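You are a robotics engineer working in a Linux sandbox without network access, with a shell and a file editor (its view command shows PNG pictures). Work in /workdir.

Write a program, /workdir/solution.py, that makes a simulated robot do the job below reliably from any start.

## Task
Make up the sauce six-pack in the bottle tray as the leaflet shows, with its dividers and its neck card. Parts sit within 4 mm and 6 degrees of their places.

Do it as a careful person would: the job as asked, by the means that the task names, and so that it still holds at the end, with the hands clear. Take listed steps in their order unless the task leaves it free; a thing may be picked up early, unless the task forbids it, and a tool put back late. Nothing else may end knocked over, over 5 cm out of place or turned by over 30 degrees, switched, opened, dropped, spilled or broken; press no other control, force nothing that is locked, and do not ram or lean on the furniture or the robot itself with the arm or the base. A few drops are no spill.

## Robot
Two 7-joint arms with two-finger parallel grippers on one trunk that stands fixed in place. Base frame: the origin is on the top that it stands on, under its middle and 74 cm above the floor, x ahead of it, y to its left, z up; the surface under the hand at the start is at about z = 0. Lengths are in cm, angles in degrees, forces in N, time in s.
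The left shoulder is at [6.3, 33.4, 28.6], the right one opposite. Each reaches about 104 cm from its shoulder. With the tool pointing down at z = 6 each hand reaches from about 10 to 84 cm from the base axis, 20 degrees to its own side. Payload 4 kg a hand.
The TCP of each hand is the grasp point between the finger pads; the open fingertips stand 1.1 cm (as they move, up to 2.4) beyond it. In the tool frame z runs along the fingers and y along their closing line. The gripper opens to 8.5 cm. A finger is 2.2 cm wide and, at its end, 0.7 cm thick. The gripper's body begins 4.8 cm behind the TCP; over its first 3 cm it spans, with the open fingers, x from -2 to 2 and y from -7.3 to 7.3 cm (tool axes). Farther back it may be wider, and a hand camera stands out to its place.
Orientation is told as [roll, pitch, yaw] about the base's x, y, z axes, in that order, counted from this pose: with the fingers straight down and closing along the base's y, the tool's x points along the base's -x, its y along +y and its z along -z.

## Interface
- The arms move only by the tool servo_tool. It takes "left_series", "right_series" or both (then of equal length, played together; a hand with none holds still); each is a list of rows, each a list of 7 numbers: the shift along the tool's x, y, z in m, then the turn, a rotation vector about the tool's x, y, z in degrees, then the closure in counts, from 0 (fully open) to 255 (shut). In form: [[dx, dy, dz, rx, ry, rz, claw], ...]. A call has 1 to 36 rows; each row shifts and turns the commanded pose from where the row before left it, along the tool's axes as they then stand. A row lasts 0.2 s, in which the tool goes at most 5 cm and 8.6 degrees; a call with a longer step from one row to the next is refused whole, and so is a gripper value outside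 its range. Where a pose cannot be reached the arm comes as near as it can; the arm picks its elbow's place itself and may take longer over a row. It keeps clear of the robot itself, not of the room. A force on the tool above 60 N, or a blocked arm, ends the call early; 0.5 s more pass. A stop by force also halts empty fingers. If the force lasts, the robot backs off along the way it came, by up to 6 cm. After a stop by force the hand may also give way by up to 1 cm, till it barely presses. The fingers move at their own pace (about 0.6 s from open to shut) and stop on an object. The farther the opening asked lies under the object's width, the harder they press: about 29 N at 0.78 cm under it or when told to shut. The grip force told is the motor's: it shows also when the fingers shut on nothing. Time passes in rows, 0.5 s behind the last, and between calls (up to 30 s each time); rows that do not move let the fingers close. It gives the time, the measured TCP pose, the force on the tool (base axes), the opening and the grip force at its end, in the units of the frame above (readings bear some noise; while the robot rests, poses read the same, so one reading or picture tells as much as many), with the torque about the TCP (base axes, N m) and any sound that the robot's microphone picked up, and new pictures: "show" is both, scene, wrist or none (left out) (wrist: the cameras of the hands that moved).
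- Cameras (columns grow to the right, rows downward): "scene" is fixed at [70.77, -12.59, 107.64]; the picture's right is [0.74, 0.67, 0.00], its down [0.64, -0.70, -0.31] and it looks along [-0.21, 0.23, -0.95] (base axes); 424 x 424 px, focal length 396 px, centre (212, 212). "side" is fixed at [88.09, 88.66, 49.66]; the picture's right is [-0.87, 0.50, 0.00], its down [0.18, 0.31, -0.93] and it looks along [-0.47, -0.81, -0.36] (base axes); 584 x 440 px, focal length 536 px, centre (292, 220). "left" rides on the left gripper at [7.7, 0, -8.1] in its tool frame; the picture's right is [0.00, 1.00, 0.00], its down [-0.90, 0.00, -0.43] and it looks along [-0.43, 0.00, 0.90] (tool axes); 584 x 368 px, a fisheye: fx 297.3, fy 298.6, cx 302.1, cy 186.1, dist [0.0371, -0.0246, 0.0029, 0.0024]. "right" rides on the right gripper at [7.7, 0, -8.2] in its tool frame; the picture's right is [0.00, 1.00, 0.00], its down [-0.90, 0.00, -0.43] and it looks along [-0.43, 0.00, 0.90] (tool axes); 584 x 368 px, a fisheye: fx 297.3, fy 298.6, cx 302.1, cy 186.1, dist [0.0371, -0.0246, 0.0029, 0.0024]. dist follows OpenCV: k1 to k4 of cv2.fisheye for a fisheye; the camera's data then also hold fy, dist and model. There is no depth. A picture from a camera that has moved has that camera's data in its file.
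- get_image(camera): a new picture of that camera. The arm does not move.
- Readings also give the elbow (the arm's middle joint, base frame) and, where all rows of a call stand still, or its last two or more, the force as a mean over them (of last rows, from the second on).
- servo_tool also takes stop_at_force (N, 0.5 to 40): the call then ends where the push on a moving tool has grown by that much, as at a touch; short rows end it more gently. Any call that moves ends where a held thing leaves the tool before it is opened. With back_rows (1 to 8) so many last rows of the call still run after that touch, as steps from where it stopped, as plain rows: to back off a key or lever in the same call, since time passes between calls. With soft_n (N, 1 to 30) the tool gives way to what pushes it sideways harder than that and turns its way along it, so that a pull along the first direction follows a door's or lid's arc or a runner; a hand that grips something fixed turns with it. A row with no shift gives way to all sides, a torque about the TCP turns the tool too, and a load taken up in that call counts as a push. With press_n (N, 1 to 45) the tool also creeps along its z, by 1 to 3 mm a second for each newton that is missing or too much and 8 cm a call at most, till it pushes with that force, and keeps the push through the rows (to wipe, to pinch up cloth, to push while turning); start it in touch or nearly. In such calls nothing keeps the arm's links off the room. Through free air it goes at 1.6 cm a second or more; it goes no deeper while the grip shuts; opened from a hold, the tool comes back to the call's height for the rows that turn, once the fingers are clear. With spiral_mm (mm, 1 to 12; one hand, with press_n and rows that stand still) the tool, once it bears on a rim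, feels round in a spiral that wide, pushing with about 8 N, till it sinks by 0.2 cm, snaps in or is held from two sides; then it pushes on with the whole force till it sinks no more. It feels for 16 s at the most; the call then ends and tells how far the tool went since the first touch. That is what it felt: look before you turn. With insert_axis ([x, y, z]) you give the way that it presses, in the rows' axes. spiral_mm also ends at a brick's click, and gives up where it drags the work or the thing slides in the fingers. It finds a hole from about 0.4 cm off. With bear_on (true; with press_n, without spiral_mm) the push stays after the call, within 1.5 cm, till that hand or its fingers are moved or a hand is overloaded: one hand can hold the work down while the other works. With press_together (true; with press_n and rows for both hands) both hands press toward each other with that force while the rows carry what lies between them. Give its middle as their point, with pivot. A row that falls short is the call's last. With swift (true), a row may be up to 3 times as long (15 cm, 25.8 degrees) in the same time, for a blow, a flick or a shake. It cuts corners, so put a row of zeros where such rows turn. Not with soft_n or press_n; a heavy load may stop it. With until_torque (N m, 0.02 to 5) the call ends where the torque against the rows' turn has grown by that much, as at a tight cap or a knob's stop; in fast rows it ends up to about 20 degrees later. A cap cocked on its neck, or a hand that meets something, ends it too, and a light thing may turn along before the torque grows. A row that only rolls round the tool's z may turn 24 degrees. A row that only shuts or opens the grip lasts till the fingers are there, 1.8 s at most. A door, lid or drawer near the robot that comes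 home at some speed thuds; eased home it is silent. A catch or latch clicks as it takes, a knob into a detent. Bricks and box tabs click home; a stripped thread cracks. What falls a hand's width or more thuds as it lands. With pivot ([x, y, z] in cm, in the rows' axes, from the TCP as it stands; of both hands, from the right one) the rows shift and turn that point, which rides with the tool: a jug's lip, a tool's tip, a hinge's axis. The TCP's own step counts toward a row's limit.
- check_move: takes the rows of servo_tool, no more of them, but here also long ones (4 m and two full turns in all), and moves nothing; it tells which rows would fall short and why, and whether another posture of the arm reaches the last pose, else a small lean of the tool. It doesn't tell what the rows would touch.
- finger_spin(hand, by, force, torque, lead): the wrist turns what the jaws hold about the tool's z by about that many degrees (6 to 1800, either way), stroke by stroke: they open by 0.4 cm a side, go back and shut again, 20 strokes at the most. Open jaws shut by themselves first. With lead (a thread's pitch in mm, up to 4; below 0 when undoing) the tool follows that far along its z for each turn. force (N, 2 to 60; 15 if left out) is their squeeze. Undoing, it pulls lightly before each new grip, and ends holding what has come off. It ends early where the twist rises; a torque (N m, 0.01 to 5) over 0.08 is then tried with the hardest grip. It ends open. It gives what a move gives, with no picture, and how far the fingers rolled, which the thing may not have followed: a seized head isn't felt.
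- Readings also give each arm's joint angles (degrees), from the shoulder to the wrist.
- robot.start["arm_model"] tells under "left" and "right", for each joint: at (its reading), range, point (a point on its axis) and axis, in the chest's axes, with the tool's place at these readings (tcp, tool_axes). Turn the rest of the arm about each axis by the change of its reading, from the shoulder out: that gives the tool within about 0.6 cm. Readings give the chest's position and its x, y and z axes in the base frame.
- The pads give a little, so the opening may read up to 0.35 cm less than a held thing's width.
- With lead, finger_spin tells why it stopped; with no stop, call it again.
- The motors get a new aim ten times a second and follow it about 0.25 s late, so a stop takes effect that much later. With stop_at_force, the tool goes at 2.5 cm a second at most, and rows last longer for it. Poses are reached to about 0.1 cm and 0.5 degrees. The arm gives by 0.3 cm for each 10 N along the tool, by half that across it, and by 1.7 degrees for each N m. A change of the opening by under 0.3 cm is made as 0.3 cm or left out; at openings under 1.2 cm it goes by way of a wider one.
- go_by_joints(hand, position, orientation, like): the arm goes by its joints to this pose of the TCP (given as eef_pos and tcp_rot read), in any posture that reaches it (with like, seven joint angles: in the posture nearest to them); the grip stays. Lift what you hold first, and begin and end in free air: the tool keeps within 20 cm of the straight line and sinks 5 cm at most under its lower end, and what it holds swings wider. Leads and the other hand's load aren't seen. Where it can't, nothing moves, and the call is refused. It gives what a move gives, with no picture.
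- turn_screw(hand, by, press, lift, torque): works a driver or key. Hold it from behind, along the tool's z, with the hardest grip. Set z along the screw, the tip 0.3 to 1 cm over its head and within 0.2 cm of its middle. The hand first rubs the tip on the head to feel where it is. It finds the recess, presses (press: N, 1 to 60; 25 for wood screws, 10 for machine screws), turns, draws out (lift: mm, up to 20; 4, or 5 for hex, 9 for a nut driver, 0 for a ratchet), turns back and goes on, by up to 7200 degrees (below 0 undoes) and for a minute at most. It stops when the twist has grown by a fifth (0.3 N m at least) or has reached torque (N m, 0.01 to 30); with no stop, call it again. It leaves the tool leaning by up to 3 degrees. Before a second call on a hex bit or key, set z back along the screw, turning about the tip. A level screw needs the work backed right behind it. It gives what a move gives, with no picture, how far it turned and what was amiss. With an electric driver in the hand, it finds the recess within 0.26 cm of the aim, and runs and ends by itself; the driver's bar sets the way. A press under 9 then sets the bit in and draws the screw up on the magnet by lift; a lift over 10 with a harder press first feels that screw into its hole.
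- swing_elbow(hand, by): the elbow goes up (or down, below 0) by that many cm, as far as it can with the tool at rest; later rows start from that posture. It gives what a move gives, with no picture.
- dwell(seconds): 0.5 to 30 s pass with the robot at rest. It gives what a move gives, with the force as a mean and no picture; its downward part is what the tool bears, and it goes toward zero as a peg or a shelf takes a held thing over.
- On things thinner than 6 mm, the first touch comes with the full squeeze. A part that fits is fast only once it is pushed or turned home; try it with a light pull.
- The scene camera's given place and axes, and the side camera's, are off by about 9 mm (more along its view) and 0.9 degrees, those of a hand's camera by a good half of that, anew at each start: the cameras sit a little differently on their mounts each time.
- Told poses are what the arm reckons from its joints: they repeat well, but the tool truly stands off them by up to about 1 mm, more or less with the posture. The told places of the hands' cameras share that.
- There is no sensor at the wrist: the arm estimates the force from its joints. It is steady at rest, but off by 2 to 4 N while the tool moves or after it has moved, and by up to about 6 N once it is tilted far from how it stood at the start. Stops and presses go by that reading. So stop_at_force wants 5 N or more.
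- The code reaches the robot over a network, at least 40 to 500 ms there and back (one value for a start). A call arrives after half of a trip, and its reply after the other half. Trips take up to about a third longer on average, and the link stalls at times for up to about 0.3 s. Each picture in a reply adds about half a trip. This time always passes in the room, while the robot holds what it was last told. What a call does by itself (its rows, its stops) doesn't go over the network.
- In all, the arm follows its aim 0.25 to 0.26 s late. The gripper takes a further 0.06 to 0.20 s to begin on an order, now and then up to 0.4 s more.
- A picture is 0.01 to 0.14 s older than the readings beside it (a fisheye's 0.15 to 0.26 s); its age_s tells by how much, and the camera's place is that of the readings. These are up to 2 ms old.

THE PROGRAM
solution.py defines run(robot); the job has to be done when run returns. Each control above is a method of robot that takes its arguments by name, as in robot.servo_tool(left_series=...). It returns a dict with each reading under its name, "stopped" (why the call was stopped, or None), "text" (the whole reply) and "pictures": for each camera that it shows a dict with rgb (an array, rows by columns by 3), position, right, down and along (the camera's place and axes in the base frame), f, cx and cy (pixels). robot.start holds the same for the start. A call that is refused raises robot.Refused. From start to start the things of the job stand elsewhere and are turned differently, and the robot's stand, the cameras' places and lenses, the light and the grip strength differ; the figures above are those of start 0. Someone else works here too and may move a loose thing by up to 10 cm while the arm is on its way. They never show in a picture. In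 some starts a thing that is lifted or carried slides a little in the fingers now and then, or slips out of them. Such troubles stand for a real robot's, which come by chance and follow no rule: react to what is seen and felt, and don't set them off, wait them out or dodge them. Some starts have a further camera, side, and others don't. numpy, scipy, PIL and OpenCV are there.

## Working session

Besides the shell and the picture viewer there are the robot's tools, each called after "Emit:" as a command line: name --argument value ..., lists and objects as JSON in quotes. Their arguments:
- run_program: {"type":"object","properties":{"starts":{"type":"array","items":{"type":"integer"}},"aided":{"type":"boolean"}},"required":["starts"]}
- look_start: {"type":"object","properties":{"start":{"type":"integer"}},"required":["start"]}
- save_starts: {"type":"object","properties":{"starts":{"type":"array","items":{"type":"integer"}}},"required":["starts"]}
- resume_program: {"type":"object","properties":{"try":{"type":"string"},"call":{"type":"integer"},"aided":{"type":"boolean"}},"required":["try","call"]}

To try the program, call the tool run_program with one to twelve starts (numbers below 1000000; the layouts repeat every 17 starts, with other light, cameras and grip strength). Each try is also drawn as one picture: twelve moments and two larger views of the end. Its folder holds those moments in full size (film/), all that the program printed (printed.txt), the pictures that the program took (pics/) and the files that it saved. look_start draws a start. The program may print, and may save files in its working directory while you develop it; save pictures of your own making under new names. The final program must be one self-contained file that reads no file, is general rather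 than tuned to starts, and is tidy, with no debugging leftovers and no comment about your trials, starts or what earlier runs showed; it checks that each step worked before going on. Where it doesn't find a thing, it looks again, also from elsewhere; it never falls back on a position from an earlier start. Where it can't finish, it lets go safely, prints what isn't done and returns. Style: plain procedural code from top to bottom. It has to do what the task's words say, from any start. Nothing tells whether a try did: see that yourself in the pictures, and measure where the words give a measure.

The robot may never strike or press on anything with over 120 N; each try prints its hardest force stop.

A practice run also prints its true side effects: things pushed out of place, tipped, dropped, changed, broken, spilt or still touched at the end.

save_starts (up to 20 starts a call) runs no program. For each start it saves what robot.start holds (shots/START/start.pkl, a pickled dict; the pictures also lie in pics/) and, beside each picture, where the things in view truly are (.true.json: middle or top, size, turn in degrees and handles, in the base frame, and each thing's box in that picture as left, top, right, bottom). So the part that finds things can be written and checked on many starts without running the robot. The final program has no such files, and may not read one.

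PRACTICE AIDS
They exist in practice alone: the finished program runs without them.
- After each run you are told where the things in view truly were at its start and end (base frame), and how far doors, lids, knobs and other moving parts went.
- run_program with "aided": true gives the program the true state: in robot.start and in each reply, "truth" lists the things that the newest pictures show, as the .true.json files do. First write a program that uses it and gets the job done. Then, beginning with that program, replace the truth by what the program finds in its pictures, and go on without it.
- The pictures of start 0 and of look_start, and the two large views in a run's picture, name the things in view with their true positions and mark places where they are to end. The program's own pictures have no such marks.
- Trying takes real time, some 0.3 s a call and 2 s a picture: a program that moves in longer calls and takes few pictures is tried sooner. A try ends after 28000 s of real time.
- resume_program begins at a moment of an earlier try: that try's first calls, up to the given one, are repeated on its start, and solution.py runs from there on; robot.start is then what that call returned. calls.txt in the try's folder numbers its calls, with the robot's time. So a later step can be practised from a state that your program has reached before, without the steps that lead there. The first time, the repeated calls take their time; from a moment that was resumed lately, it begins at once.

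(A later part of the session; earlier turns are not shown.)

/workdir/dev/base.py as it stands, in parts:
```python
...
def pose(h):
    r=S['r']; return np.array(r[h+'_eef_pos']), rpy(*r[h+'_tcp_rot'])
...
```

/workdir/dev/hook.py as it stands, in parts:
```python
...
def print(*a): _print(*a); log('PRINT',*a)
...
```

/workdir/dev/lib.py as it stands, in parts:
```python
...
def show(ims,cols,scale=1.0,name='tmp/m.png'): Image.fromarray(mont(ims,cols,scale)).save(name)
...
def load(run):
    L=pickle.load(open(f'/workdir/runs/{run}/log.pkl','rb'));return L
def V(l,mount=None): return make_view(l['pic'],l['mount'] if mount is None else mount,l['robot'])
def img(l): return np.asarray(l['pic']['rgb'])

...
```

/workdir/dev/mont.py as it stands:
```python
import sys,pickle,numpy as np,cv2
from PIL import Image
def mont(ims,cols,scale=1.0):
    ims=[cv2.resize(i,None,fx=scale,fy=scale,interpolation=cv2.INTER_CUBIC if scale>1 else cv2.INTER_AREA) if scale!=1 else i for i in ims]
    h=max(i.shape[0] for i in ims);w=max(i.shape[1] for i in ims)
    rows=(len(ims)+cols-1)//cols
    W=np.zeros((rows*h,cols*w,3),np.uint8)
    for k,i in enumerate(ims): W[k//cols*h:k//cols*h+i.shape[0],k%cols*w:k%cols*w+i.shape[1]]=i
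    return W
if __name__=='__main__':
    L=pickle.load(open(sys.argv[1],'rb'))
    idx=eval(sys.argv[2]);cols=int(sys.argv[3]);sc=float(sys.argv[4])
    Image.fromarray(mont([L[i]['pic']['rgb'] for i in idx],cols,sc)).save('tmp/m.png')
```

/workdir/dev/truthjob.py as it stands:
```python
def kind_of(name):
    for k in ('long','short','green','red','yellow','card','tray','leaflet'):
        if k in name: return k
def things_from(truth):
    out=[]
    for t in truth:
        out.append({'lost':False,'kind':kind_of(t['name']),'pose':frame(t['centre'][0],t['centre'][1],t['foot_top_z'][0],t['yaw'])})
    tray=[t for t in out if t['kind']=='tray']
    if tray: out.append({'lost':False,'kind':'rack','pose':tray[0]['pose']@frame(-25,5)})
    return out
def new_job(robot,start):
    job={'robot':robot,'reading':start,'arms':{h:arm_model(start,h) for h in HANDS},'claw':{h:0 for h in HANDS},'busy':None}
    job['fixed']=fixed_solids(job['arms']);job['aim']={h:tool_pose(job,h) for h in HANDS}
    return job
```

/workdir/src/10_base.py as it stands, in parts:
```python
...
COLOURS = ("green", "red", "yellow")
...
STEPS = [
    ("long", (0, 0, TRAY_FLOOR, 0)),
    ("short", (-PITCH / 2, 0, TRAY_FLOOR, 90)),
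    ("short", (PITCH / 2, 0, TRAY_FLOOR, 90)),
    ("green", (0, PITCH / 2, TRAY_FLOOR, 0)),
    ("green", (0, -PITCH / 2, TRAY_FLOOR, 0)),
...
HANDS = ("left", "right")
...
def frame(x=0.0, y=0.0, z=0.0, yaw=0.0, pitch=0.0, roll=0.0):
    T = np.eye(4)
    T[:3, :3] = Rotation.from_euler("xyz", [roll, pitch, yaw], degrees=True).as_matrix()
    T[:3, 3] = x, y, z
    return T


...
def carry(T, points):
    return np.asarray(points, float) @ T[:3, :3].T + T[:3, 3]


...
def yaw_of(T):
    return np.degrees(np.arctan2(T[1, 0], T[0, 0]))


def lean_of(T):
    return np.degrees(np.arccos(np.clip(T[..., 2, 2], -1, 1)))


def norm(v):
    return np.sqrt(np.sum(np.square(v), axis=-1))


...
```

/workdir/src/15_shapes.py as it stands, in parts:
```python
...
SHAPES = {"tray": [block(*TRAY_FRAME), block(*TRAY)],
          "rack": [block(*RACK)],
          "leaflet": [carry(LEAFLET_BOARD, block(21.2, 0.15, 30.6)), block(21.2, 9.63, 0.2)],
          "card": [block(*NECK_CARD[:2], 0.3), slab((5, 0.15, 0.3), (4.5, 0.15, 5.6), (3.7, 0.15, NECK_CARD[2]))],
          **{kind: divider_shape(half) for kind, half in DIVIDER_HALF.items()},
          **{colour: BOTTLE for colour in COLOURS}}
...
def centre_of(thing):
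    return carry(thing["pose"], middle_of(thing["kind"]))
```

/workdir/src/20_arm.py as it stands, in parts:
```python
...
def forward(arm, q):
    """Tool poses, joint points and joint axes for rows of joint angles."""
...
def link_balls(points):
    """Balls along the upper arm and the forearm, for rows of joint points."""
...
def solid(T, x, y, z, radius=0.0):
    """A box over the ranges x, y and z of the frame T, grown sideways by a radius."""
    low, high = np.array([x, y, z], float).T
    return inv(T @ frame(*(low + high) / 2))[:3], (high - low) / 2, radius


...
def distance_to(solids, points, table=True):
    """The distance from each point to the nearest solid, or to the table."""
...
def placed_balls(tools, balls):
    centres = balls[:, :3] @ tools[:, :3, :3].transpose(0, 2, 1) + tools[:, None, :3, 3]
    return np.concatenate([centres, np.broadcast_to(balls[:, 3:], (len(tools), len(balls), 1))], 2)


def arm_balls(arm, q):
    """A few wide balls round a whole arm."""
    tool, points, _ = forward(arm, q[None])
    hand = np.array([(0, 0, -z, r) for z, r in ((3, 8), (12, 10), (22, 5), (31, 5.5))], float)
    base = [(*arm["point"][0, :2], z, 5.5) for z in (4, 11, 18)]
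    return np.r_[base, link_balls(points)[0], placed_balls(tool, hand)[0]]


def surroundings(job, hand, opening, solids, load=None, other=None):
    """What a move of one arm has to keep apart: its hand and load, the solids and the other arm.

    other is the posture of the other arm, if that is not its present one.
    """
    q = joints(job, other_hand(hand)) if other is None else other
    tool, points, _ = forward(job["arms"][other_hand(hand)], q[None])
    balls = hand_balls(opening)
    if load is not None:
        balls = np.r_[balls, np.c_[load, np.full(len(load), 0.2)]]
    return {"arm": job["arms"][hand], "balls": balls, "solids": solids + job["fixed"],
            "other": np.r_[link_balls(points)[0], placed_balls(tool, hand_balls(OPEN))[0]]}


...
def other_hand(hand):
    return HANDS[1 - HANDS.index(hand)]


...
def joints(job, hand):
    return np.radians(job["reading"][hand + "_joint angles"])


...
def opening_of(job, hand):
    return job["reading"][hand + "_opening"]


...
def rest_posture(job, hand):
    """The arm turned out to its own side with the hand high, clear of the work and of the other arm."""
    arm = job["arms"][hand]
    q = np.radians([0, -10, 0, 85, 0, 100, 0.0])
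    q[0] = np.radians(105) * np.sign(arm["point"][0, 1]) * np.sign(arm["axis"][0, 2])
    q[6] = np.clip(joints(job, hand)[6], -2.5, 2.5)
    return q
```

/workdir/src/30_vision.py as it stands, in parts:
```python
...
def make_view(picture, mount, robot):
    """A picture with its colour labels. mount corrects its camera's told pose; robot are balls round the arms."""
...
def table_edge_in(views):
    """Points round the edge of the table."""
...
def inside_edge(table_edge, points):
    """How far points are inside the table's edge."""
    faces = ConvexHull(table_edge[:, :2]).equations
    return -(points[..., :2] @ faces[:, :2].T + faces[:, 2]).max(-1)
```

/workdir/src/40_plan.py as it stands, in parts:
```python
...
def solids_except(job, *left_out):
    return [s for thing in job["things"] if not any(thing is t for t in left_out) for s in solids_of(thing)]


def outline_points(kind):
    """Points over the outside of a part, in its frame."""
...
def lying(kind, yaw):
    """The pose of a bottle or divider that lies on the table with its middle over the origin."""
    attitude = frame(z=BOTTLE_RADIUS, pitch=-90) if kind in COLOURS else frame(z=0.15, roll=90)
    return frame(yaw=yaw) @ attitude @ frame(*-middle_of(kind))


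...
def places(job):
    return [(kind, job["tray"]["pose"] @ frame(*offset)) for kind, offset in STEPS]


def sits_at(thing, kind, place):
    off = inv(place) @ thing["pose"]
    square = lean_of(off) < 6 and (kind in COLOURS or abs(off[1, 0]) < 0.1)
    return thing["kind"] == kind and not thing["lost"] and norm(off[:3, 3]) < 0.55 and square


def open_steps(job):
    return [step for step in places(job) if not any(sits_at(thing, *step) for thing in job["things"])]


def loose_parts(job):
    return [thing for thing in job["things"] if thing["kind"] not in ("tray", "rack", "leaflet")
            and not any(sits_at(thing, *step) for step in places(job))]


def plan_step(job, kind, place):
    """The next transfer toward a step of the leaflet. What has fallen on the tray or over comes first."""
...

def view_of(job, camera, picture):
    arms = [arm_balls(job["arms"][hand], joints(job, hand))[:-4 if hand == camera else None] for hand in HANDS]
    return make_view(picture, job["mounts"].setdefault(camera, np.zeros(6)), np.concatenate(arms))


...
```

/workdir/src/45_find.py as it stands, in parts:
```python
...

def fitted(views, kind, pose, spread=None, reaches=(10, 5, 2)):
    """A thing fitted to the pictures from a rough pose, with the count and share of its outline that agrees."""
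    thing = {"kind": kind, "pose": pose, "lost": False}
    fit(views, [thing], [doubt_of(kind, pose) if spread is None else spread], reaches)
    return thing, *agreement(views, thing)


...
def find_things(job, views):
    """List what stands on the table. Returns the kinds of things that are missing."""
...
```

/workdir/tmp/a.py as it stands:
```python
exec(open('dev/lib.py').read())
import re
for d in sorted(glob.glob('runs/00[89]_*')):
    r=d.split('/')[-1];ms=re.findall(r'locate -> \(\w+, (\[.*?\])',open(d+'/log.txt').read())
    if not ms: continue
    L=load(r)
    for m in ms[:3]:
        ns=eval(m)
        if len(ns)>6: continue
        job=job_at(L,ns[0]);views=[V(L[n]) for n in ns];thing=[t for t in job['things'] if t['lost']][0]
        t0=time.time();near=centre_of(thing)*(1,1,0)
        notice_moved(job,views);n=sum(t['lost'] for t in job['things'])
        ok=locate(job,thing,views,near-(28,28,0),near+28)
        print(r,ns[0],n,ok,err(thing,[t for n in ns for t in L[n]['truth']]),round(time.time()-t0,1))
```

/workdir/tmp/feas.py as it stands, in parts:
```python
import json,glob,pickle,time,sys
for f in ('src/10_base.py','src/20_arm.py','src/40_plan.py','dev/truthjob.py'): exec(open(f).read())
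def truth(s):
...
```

View /workdir/tmp/m.png

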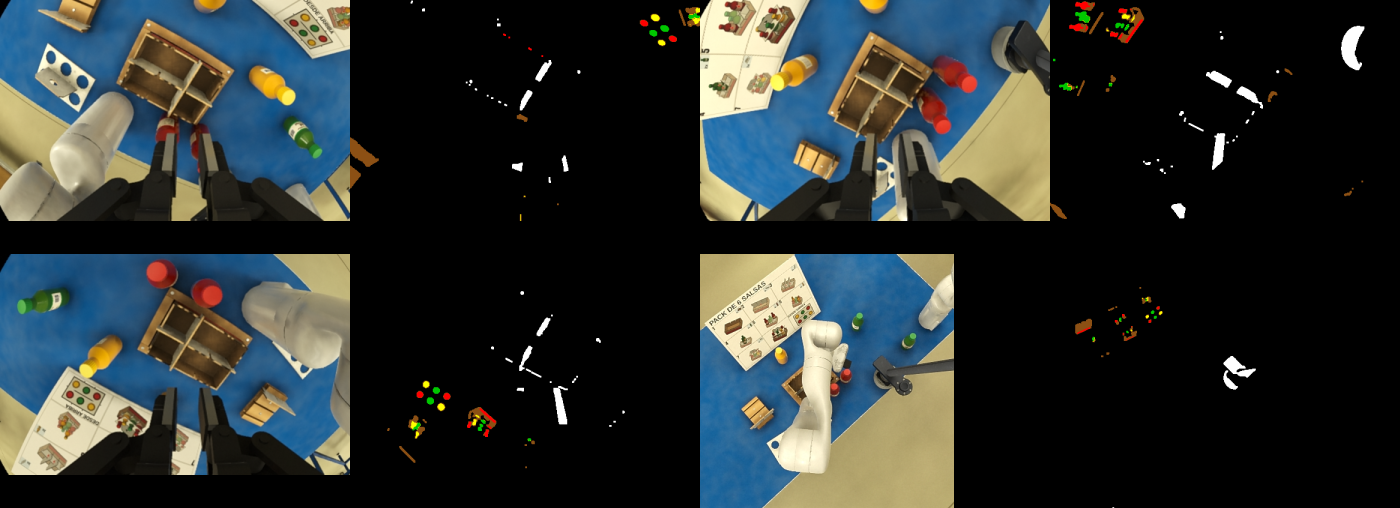

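```bash
cd /workdir && python - <<'E'
import re
p='src/40_plan.py';s=open(p).read()
s=s.replace('''def view_of(job, camera, picture):
    arms = [arm_balls(job["arms"][hand], joints(job, hand))[:-4 if hand == camera else None] for hand in HANDS]
    return make_view(picture, job["mounts"].setdefault(camera, np.zeros(6)), np.concatenate(arms))
''','''def robot_balls(job, camera):
    """Balls round all of the robot that a camera may see."""
    balls = [(0, 0, 1.5, 7), (0, 0, 7, 7), *[(-0.22 * z, 0, 11 + z, 6) for z in range(0, 72, 6)]]
    for hand, arm in job["arms"].items():
        tool, points, _ = forward(arm, joints(job, hand)[None])
        fingers = [(0, s * (opening_of(job, hand) / 2 + 0.5), z, 1.6) for s in (-1, 1) for z in (1, -1, -3)]
        body = [(0, 0, -z, r) for z, r in ((3, 8), (12, 10), (22, 5), (31, 5.5))]
        balls += [*[(*arm["point"][0, :2], z, 5.5) for z in (4, 11, 18)], *link_balls(points)[0],
                  *placed_balls(tool, np.array(fingers if hand == camera else body, float))[0]]
    return balls


def view_of(job, camera, picture):
    return make_view(picture, job["mounts"].setdefault(camera, np.zeros(6)), robot_balls(job, camera))
''')
open(p,'w').write(s)
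p='src/20_arm.py';s=open(p).read()
a=s.index('def arm_balls');b=s.index('def surroundings')
s=s[:a]+s[b:]
open(p,'w').write(s)
p='dev/lib.py';s=open(p).read()
s=s.replace("def V(l,mount=None): return make_view(l['pic'],l['mount'] if mount is None else mount,l['robot'])","def V(l,mount=None): return make_view(l['pic'],l['mount'] if mount is None else mount,robot_balls({'arms':ARMS,'reading':l['r']},l['cam']))")
open(p,'w').write(s)
E
python tmp/a.py
```

```text
008_start0 63 1 True card [40.07  4.88 12.5 ] lean 0 err [ 0.07 -0.12  0.  ] tilt 0 1.9
008_start11 24 1 True short [17.68 10.85  3.5 ] lean 0 err [-0.12  0.05  0.  ] tilt 0 1.8
008_start11 31 1 True short [17.62 10.71  3.5 ] lean 0 err [-0.18  0.01  0.  ] tilt 1 1.8
008_start11 77 1 True card [38.99 24.8  12.5 ] lean 0 err [-0.01  0.1  -0.  ] tilt 1 1.5
009_start12 41 2 True green [37.02 -8.11  2.3 ] lean 90 err [ 0.02 -0.11  0.  ] tilt 90 1.4
009_start12 45 1 True yellow [19.89 -1.93  2.3 ] lean 90 err [-0.11 -0.03 -0.  ] tilt 90 1.5
009_start12 53 1 True green [39.82 -4.09  6.45] lean 0 err [ 0.02  0.01 -0.05] tilt 0 1.5
009_start15 23 1 True short [21.19 49.81  3.5 ] lean 0 err [0.09 0.01 0.  ] tilt 1 1.4
009_start16 21 1 True long [20.19 24.97  3.2 ] lean 0 err [ 0.19 -0.03 -0.  ] tilt 0 1.6
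009_start19 26 1 True short [19.67 22.57  3.2 ] lean 0 err [-0.03  0.07 -0.  ] tilt 0 1.5
009_start2 26 1 True short [20.21 22.43  3.2 ] lean 0 err [ 0.21  0.03 -0.  ] tilt 0 0.9
009_start20 41 1 True green [54.65 37.99  2.3 ] lean 90 err [0.05 0.09 0.  ] tilt 90 1.4
009_start20 49 1 True green [54.67 25.14  6.45] lean 0 err [-0.03  0.04 -0.05] tilt 0 1.4
009_start20 59 1 True red [51.4  41.34  2.3 ] lean 90 err [-0.1   0.04  0.  ] tilt 90 1.4
009_start21 19 1 True long [14.94 -7.93  3.5 ] lean 0 err [-0.06  0.07  0.  ] tilt 5 1.6
009_start21 60 1 True yellow [76.59 14.96  6.45] lean 0 err [-0.01  0.06 -0.05] tilt 0 1.2
009_start3 45 1 True red [51.24 30.22  2.3 ] lean 90 err [ 0.04 -0.08 -0.  ] tilt 90 1.4
009_start5 26 1 True short [19.66 22.4   3.2 ] lean 0 err [-0.04  0.   -0.  ] tilt 0 1.6
009_start5 61 1 True short [23.8  49.87  2.49] lean 90 err [-0.1  -0.03  0.29] tilt 90 1.8
```

```bash
cd /workdir && cat > tmp/c.py <<'E'
exec(open('dev/lib.py').read())
for d in sorted(glob.glob('runs/00[89]_*'))[int(sys.argv[1])::2]:
    r=d.split('/')[-1];L=load(r)
    n=[i for i,l in enumerate(L) if l['things']][0]
    truth={}
    for l in L[:n]:
        for t in l['truth']: truth[t['name'],tuple(np.round(t['centre']))]=t
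    for side in (1,0):
        if side and not any(l['cam']=='side' for l in L[:n]): continue
        job=new_job(None,{**_st,**L[n]['r']});job['mounts']={};job['things']=[]
        views=[make_view(l['pic'],job['mounts'].setdefault(l['cam'],np.zeros(6)),robot_balls({'arms':ARMS,'reading':l['r']},l['cam'])) for l in L[:n] if side or l['cam']!='side']
        t0=time.time();miss=find_things(job,views);es=[]
        for t in job['things']:
            ts=[x for x in truth.values() if kind_of(x['name'])==t['kind']]
            if not ts: continue
            c=centre_of(t);x=min(ts,key=lambda x:norm(c[:2]-x['centre'][:2]))
            es.append(f"{t['kind'][:2]}{norm(c[:2]-x['centre'][:2]):.1f}"+(f"/{(yaw_of(t['pose'])-x['yaw']+90)%180-90:.0f}" if t['kind'] not in COLOURS else ''))
        print(r,len(views),miss,' '.join(es),f'{time.time()-t0:.0f}s',flush=True)
E
(python tmp/c.py 0 > tmp/c0.txt 2>&1 & python tmp/c.py 1 > tmp/c1.txt 2>&1; wait); cat tmp/c0.txt tmp/c1.txt
```

```text
008_start0 12 [] tr0.1/0 le0.1/-0 ca0.1/-0 gr0.2 gr0.1 re0.1 re0.1 ye0.2 ye0.1 sh0.1/0 sh0.0/0 lo0.0/-0 10s
008_start0 10 [] tr0.1/0 le0.2/-0 ca0.1/0 gr0.1 gr0.2 re0.1 re0.1 ye0.1 ye0.2 sh0.0/0 sh0.0/0 lo0.0/-0 10s
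008_start11 12 [] tr0.2/0 le0.3/-0 ca0.2/0 gr0.2 gr0.2 re0.2 re0.2 ye0.2 ye0.1 sh0.1/0 sh0.2/-0 lo0.3/-0 9s
008_start11 10 [] tr0.2/0 le0.3/-0 ca0.2/0 gr0.2 gr0.2 re0.2 re0.2 ye0.1 ye0.1 sh0.1/0 sh0.2/-0 lo0.2/-0 8s
009_start12 12 [] tr0.1/0 le0.1/0 ca0.4/-0 gr0.1 gr0.1 re0.2 re0.1 ye0.1 ye0.2 lo0.2/0 sh0.3/0 sh0.3/0 10s
009_start12 10 [] tr0.1/0 le0.0/0 ca0.3/-0 gr0.1 gr0.1 re0.1 re0.1 ye0.1 ye0.2 lo0.2/0 sh0.2/-0 sh0.3/0 10s
009_start16 12 [] tr0.1/-0 le0.1/0 ca0.1/-0 gr0.1 gr0.2 re0.1 re0.2 ye0.1 ye0.1 lo0.1/-0 sh0.1/-0 sh0.1/0 12s
009_start16 10 [] tr0.1/0 le0.1/0 ca0.1/-0 gr0.1 gr0.2 re0.1 re0.2 ye0.1 ye0.2 lo0.1/-0 sh0.1/-0 sh0.1/0 8s
009_start18 12 [] tr0.1/-0 le0.2/-1 ca0.1/0 gr0.0 gr0.1 re2.1 re0.1 ye0.2 ye0.0 sh0.1/-0 sh0.0/-0 lo0.2/0 10s
009_start18 10 [] tr0.1/-0 le0.2/-1 ca0.1/0 gr0.0 gr0.1 re0.1 re0.1 ye0.2 ye0.0 sh0.1/-0 sh0.0/-0 lo0.2/0 9s
009_start2 12 [] tr0.0/0 le0.2/0 ca0.2/0 gr0.2 gr0.2 re0.1 re0.0 ye0.2 ye0.0 lo0.2/0 sh0.2/0 sh0.2/0 9s
009_start2 10 [] tr0.0/0 le0.2/0 ca0.3/1 gr0.2 gr0.2 re0.1 re0.0 ye0.1 ye0.0 lo0.2/0 sh0.2/0 sh0.2/0 7s
009_start21 12 [] tr0.1/0 le0.1/1 ca0.1/0 gr0.1 gr0.2 re0.1 re0.0 ye0.1 ye0.2 sh0.2/0 sh0.0/0 lo0.0/-0 9s
009_start21 10 [] tr0.1/0 le0.2/0 ca0.1/0 gr0.1 gr0.2 re0.1 re0.0 ye0.0 ye0.1 sh0.1/-0 sh0.0/0 lo0.1/-0 8s
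009_start4 12 [] tr0.2/0 le0.1/0 ca0.1/-0 gr0.2 gr0.2 re0.2 re0.2 ye0.1 ye0.3 sh0.1/0 sh0.2/0 lo0.2/-0 9s
009_start4 10 [] tr0.2/0 le0.1/0 ca0.1/-0 gr0.2 gr0.1 re0.2 re0.2 ye0.1 ye0.1 sh0.1/-0 sh0.2/0 lo0.2/-0 9s
008_start1 12 [] tr0.2/-0 le0.1/-0 ca0.1/0 gr0.2 gr0.2 re0.5 re0.0 ye0.2 ye0.2 sh0.1/0 sh0.1/0 lo0.1/0 10s
008_start1 10 [] tr0.2/-0 le0.2/-0 ca0.1/0 gr0.2 gr0.2 re0.4 re0.1 ye0.2 ye0.2 sh0.1/0 sh0.1/0 lo0.1/0 10s
008_start9 12 [] tr0.2/-0 le0.2/0 ca0.3/0 gr0.2 gr0.2 re0.2 re0.1 ye0.2 ye0.2 lo0.2/-0 sh0.1/0 sh0.2/0 10s
008_start9 10 [] tr0.2/0 le0.2/0 ca0.2/0 gr0.2 gr0.2 re0.2 re0.2 ye0.2 ye0.2 lo0.2/0 sh0.2/0 sh0.2/0 8s
009_start15 12 [] tr0.1/0 le0.2/0 ca0.2/0 gr0.1 gr0.0 re0.0 re0.1 ye0.1 ye0.0 lo0.2/0 sh0.2/-0 sh0.2/-0 10s
009_start15 10 [] tr0.1/0 le0.2/0 ca0.2/0 gr0.1 gr0.0 re0.0 re0.1 ye0.1 ye0.0 lo0.2/0 sh0.2/0 sh0.2/-0 9s
009_start17 12 [] tr0.2/-0 le0.2/-0 ca0.3/-0 gr0.1 gr0.2 re0.2 re0.3 ye0.3 ye0.3 sh0.2/-0 sh0.2/0 lo0.2/-0 12s
009_start17 10 [] tr0.2/0 le0.2/-0 ca0.2/-0 gr0.1 gr0.2 re0.2 re0.3 ye0.2 ye0.3 sh0.2/-0 sh0.2/0 lo0.2/-0 8s
009_start19 12 [] tr0.2/-0 le0.1/0 ca0.2/-0 gr0.1 gr0.1 re0.1 re0.1 ye0.1 ye0.1 lo0.2/-0 sh0.2/-0 sh0.2/0 11s
009_start19 10 [] tr0.2/-0 le0.1/0 ca0.2/-0 gr0.1 gr0.1 re0.1 re0.1 ye0.1 ye0.2 lo0.1/-0 sh0.1/-0 sh0.2/-0 8s
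009_start20 12 [] tr0.1/0 le0.1/0 ca0.1/-0 gr0.1 gr0.1 re0.2 re0.1 ye0.1 ye0.1 sh0.1/0 sh0.1/0 lo0.1/0 11s
009_start20 10 [] tr0.1/0 le0.2/0 ca0.1/0 gr0.1 gr0.1 re0.1 re0.1 ye0.1 ye0.1 sh0.1/0 sh0.1/0 lo0.1/0 8s
009_start3 12 [] tr0.1/0 le0.2/0 ca0.2/-0 gr0.1 gr0.1 re0.4 re0.1 ye0.2 ye0.1 sh0.2/-0 sh0.1/0 lo0.1/-0 11s
009_start3 10 [] tr0.1/0 le0.2/0 ca0.2/-0 gr0.2 gr0.1 re0.4 re0.1 ye0.1 ye0.2 sh0.2/-0 sh0.1/0 lo0.1/-0 9s
009_start5 12 [] tr0.2/0 le0.3/-0 ca0.2/-0 gr0.0 gr0.1 re0.1 re0.1 ye0.1 ye0.1 lo0.3/0 sh0.3/-0 sh0.3/0 10s
009_start5 10 [] tr0.2/0 le0.3/-0 ca0.2/-0 gr0.1 gr0.1 re0.1 re0.0 ye0.1 ye0.1 lo0.3/0 sh0.3/0 sh0.3/0 6s
```

```bash
cd /workdir && cat > tmp/d.py <<'E'
exec(open('dev/lib.py').read())
r='009_start18';L=load(r)
n=[i for i,l in enumerate(L) if l['things']][0]
for l in L[:n]: print(l['cam'],[t['centre'] for t in l['truth'] if 'red' in t['name']])
job=new_job(None,{**_st,**L[n]['r']});job['mounts']={};job['things']=[]
views=[make_view(l['pic'],job['mounts'].setdefault(l['cam'],np.zeros(6)),robot_balls({'arms':ARMS,'reading':l['r']},l['cam'])) for l in L[:n]]
_f=fitted
def fitted(views,kind,pose,*a,**k):
    r=_f(views,kind,pose,*a,**k)
    if kind=='red': print(pose[:3,3],r[0]['pose'][:3,3],r[1:])
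    return r
find_things(job,views)
show([img(l) for l in L[:n] if l['cam']=='side'][:1],1,1.0)
E
python tmp/d.py
```

```text
scene [[63.6, 48.1, 6.5], [52.7, 1.5, 6.5]]
right [[63.6, 48.1, 6.5], [52.7, 1.5, 6.5]]
left [[63.6, 48.1, 6.5], [52.7, 1.5, 6.5]]
side [[63.6, 48.1, 6.5], [52.7, 1.5, 6.5]]
left [[63.6, 48.1, 6.5], [52.7, 1.5, 6.5]]
left [[63.6, 48.1, 6.5], [52.7, 1.5, 6.5]]
right [[63.6, 48.1, 6.5], [52.7, 1.5, 6.5]]
right [[63.6, 48.1, 6.5], [52.7, 1.5, 6.5]]
right [[63.6, 48.1, 6.5], [52.7, 1.5, 6.5]]
right [[63.6, 48.1, 6.5], [52.7, 1.5, 6.5]]
scene [[63.6, 48.1, 6.5], [52.7, 1.5, 6.5]]
side [[63.6, 48.1, 6.5], [52.7, 1.5, 6.5]]
[64.56 49.62  0.  ] [64.56 49.99  0.  ] (np.int64(18), np.float64(0.23076923076923078))
[51.96  2.72  0.  ] [52.75  1.51  0.  ] (np.int64(68), np.float64(0.8095238095238095))
```

View /workdir/tmp/m.png

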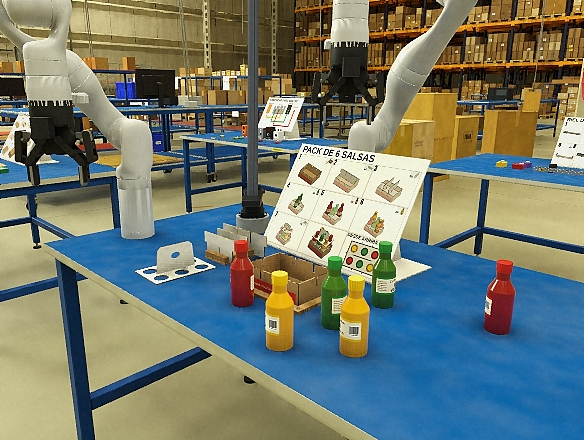

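```bash
cd /workdir && sed -i 's/def fitted(views, kind, pose, spread=None, reaches=(10, 5, 2)):/def fitted(views, kind, pose, spread=None, reaches=(18, 12, 7, 4, 2)):/' src/45_find.py && (python tmp/c.py 0 > tmp/c0.txt 2>&1 & python tmp/c.py 1 > tmp/c1.txt 2>&1; wait); cat tmp/c0.txt tmp/c1.txt | grep -E '[a-z](0\.[4-9]|[1-9]\.)|\[.+\]'; wc -l tmp/c0.txt tmp/c1.txt
```

```text
009_start12 12 [] tr0.1/0 le0.1/0 ca0.4/-0 gr0.1 gr0.1 re0.1 re0.1 ye0.1 ye0.2 lo0.2/0 sh0.3/0 sh0.3/0 10s
008_start1 12 [] tr0.2/-0 le0.1/-0 ca0.1/0 gr0.2 gr0.2 re0.5 re0.1 ye0.2 ye0.2 sh0.1/0 sh0.1/0 lo0.1/0 13s
008_start1 10 [] tr0.2/-0 le0.2/-0 ca0.1/0 gr0.2 gr0.2 re0.4 re0.1 ye0.2 ye0.2 sh0.1/0 sh0.1/0 lo0.1/0 10s
009_start3 12 [] tr0.1/0 le0.1/0 ca0.2/-0 gr0.1 gr0.1 re0.4 re0.1 ye0.2 ye0.1 sh0.2/-0 sh0.1/0 lo0.1/-0 11s
009_start3 10 [] tr0.1/0 le0.2/0 ca0.2/0 gr0.3 gr0.1 re0.4 re0.1 ye0.1 ye0.2 sh0.2/-0 sh0.1/0 lo0.1/-0 8s
  16 tmp/c0.txt
  16 tmp/c1.txt
  32 total
```

```bash
cd /workdir && ls shots/0/pics && cat > dev/sim.py <<'E'
exec(open('/workdir/dev/lib.py').read())
import json
def layout(n):
    tr={}
    for f in glob.glob(f'/workdir/shots/{n}/pics/*.true.json'):
        j=json.load(open(f))
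        for t in (j['things'] if isinstance(j,dict) else j): tr[t['name'],tuple(np.round(t['centre']))]=t
    st=pickle.load(open(f'/workdir/shots/{n}/start.pkl','rb'))
    job=new_job(None,dict(st));job['things']=things_from(list(tr.values()));job['held']={};job['busy']='left';job['mounts']={}
    for k in ('tray','rack'): job[k]=[t for t in job['things'] if t['kind']==k][0]
    job['edge']=EDGES[n]
    for h in HANDS: job['reading'][h+'_joint angles']=np.degrees(rest_posture(job,h))
    return job
def _edges():
    out={}
    for n in range(17):
        st=pickle.load(open(f'/workdir/shots/{n}/start.pkl','rb'))
        out[n]=np.array([(-10,-55,0),(85,-55,0),(85,75,0),(-10,75,0)],float)
    return out
EDGES=_edges()
def apply(job,plan):
    s=''
    while plan:
        h=plan['hand'];job['busy']=h
        job['reading'][h+'_joint angles']=np.degrees(plan['put']['q']);job['reading'][other_hand(h)+'_joint angles']=np.degrees(rest_posture(job,other_hand(h)))
        plan['part']['pose']=plan['place']
        fin=any(sits_at(plan['part'],*st) for st in places(job))
        s+=f"{h[0]}{plan['cost']:.0f}"+('' if fin else '>' if plan['onward'] else '_' if lean_of(plan['place'])>45 else '^')
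        plan=plan['onward']
    return s
E
cat > tmp/e.py <<'E'
exec(open('dev/sim.py').read())
for n in range(int(sys.argv[1]),17,2):
    job=layout(n);out=[];t0=time.process_time()
    try:
        for _ in range(20):
            if not open_steps(job): break
            out.append(apply(job,plan_step(job,*open_steps(job)[0])))
    except Trouble as e: out.append(str(e))
    print(n,len(job['things']),' '.join(out),f'{time.process_time()-t0:.0f}s',flush=True)
E
export OMP_NUM_THREADS=1 OPENBLAS_NUM_THREADS=1; (python tmp/e.py 0 > tmp/c0.txt 2>&1 & python tmp/e.py 1 > tmp/c1.txt 2>&1; wait); cat tmp/c0.txt tmp/c1.txt | tail -30
python - <<'E'
exec(open('/workdir/dev/lib.py').read())
for r in ('008_start0','008_start1','009_start12','009_start5','009_start16'):
    L=load(r);e=table_edge_in([V(x) for x in L[:11]]);print(r,e.min(0),e.max(0))
E
```

```text
000_left.json
000_left.png
000_left.true.json
000_right.json
000_right.png
000_right.true.json
000_scene.json
000_scene.png
000_scene.true.json
000_side.json
000_side.png
000_side.true.json
0 13 l1 l3 l2 l1 l1 l0 l0 l1 l1 l2 11s
2 13 l6 l5 l5 l2 l3 l1 r4 r1 r1 l5 8s
4 13 l2 l3 l2 l0 l1 l0 l1 l1 l2 l2 11s
6 13 l2 l3 l3 l1 l1 l1 l3 l1 l2 l2 11s
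8 13 r3 r3 r2 r0 r1 r0 r1 r1 l2 r3 12s
10 13 l5 l5 l5 l1 r4 r0 r3 r1 r2 l8 9s
12 13 l5 l5 l4 l2 r3 r1 r3 r1 r4 l4 11s
14 12 l5 r4 r4 r1 l3 r4 r3 l4 l3 l3 8s
16 13 l6 l5 l5 l2 l3 l1 r4 r1 r1 l5 11s
1 13 l1 l3 l2 l0 l0 l0 l1 l1 l2 l2 11s
3 13 l1 l3 l2 l0 l1 l1 r2 r1 l2 l2 10s
5 13 l5 l5 l4 l2 l4 l2 r4 r1 r1 l8 13s
7 13 l5 l5 l5 l2 l4 l1 r4 r1 r1 l5 8s
9 13 l2 l3 l3 l1 l2 l0 l4 l2 l3 l3 8s
11 13 r3 r3 r3 r0 l2 l0 l1 l1 l1 l2 10s
13 13 l2 l3 l3 l1 l1 l0 l1 l1 l1 l2 10s
15 13 l7 l5 l4 l1 l3 l1 r4 r1 r1 l5 10s
008_start0 [-13.8 -63.8   0. ] [64.6 76.2  0. ]
008_start1 [-25.  -52.6   0. ] [99.6 89.5  0. ]
009_start12 [ -5.4 -44.9   0. ] [69.5 89.5  0. ]
009_start5 [ -4.7 -45.6   0. ] [71.6 89.5  0. ]
009_start16 [ -5.4 -45.6   0. ] [70.2 89.5  0. ]
```

```bash
cd /workdir && python - <<'E'
s=open('/workdir/dev/sim.py').read()
a=s.index('def _edges');b=s.index('def apply')
s=s[:a]+"EDGES={n:np.array([(-5,-45,0),(70,-45,0),(70,85,0),(-5,85,0)],float) for n in range(17)}\n"+s[b:]
s+='''
def fall(job,part,rng,spread=9):
    """drop somewhere between its place and the tray"""
    kind=part['kind']
    for _ in range(2000):
        a,b=centre_of(part),centre_of(job['tray'])
        p=a+(b-a)*rng.choice([0,rng.uniform()])+rng.normal(0,spread,3);yaw=rng.uniform(0,360)
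        if kind=='card':
            T=frame(p[0],p[1],0,yaw)@(frame(z=0.15)@frame(0,0,0,roll=0) if rng.uniform()<0 else frame(z=4.0,roll=128.8))
        else: T=frame(p[0],p[1])@lying(kind,yaw)
        pts=carry(T,np.concatenate([outline_points(kind),np.concatenate(SHAPES[kind])]))
        sol=solids_except(job,part)+job['fixed']+[solid(job['tray']['pose'],(-8,8),(-5,5),(0,5))]
        if distance_to(sol,pts,table=False).min()>0.1 and inside_edge(job['edge'],pts).min()>1:
            part['pose']=T;return
'''
open('/workdir/dev/sim.py','w').write(s)
E
cat > tmp/f.py <<'E'
exec(open('dev/sim.py').read())
kinds=sys.argv[1].split(',')
for seed in (eval(sys.argv[2])):
    rng=np.random.default_rng(seed);n=seed%17;job=layout(n)
    if len(job['things'])<13: continue
    k=rng.choice([i for i,(kind,_) in enumerate(STEPS) if kind in kinds])
    for kind,place in places(job)[:k]:
        [p for p in loose_parts(job) if p['kind']==kind][0]['pose']=place
    kind,place=places(job)[k];part=[p for p in loose_parts(job) if p['kind']==kind][0]
    fall(job,part,rng,9 if kind in COLOURS else 5);c=centre_of(part);out=[];t0=time.process_time();ok=False
    try:
        for _ in range(12):
            ok=not any(p is part for p in loose_parts(job))
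            if ok: break
            out.append(apply(job,plan_step(job,*open_steps(job)[0])))
    except Trouble as e: out.append(str(e))
    print('OK ' if ok else 'BAD',seed,kind,c[:2].round(0),' '.join(out),f'{time.process_time()-t0:.0f}s',flush=True)
E
export OMP_NUM_THREADS=1 OPENBLAS_NUM_THREADS=1; (timeout 550 python tmp/f.py green,red,yellow 'range(0,68,2)' > tmp/c0.txt 2>&1 & timeout 550 python tmp/f.py green,red,yellow 'range(1,68,2)' > tmp/c1.txt 2>&1; wait); cat tmp/c0.txt tmp/c1.txt
```

```text
OK  0 yellow [52. 30.] l18 1s
OK  2 yellow [ 26. -13.] l17 2s
OK  4 yellow [59.  3.] r19 3s
OK  6 red [27. -7.] l19 1s
OK  8 yellow [60.  9.] r18 2s
OK  10 yellow [37. 22.] l11^ r3 r1 7s
OK  12 red [14. -4.] l21 2s
OK  16 red [21.  5.] l20 2s
OK  18 yellow [63. 14.] l17 2s
OK  20 yellow [48. 24.] l17 1s
OK  22 yellow [ 13. -14.] l18 5s
OK  24 red [12.  5.] r7_ r19 4s
OK  26 yellow [14. 23.] r9^ r1 4s
OK  28 red [59. 38.] l10 2s
OK  30 green [45.  0.] l13^ l1 r2 6s
OK  32 yellow [20. -4.] l22 1s
OK  34 green [50. 48.] l9 2s
OK  36 red [10.  6.] r20 5s
OK  38 green [60. 47.] l19 3s
OK  40 red [11. 11.] r3_ l15 8s
OK  42 green [45.  3.] l16 1s
OK  44 yellow [36. 38.] l17 1s
OK  46 red [ 20. -14.] l18 3s
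OK  50 yellow [28. 12.] l17 1s
OK  52 yellow [61. 27.] l9^ l1 2s
OK  54 green [61. 27.] l18 1s
OK  56 red [57.  4.] l10 1s
OK  58 red [29. 41.] l21 1s
OK  60 green [25.  8.] l18 1s
OK  62 red [46. 42.] l18 0s
OK  64 red [57. -3.] l11 3s
OK  66 yellow [16.  5.] l24 1s
OK  1 red [62. 44.] l10 1s
OK  3 yellow [39. 41.] l17 2s
OK  5 yellow [32.  7.] l4_ l18 3s
OK  7 yellow [19.  0.] l17 1s
OK  9 red [ 3. 18.] r11 2s
OK  11 green [62. 54.] l20 2s
OK  13 yellow [39. 11.] r20 1s
OK  15 yellow [ 7. 10.] r4_ r18 4s
OK  17 yellow [ 49. -12.] r24 1s
OK  19 red [15.  8.] l23 2s
OK  21 green [39. 59.] l23 3s
OK  23 green [ 6. 16.] r25^ r1 r2 7s
OK  25 red [60.  3.] r11 2s
OK  27 green [21.  0.] r21 2s
OK  29 yellow [27. -8.] l17 1s
OK  33 yellow [27. -6.] l17 1s
OK  35 green [45. 43.] l1_ l24 2s
OK  37 green [56. 60.] l9 1s
OK  39 yellow [25.  7.] l26 5s
OK  41 red [13. 12.] r23 4s
OK  43 red [14. 34.] l17 1s
OK  45 yellow [55. 35.] l17 2s
OK  47 green [ 20. -20.] r18 1s
OK  49 green [29. -6.] l2_ l22 9s
OK  51 red [42. 27.] l10 1s
OK  53 yellow [36. 20.] l19 1s
OK  55 yellow [61.  4.] l17 1s
OK  57 green [13. 16.] r6_ l26 5s
OK  59 yellow [ 59. -13.] r18 2s
OK  61 red [12.  6.] l10 2s
OK  63 red [22. -0.] l12 1s
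OK  67 yellow [20.  6.] l20 1s
```

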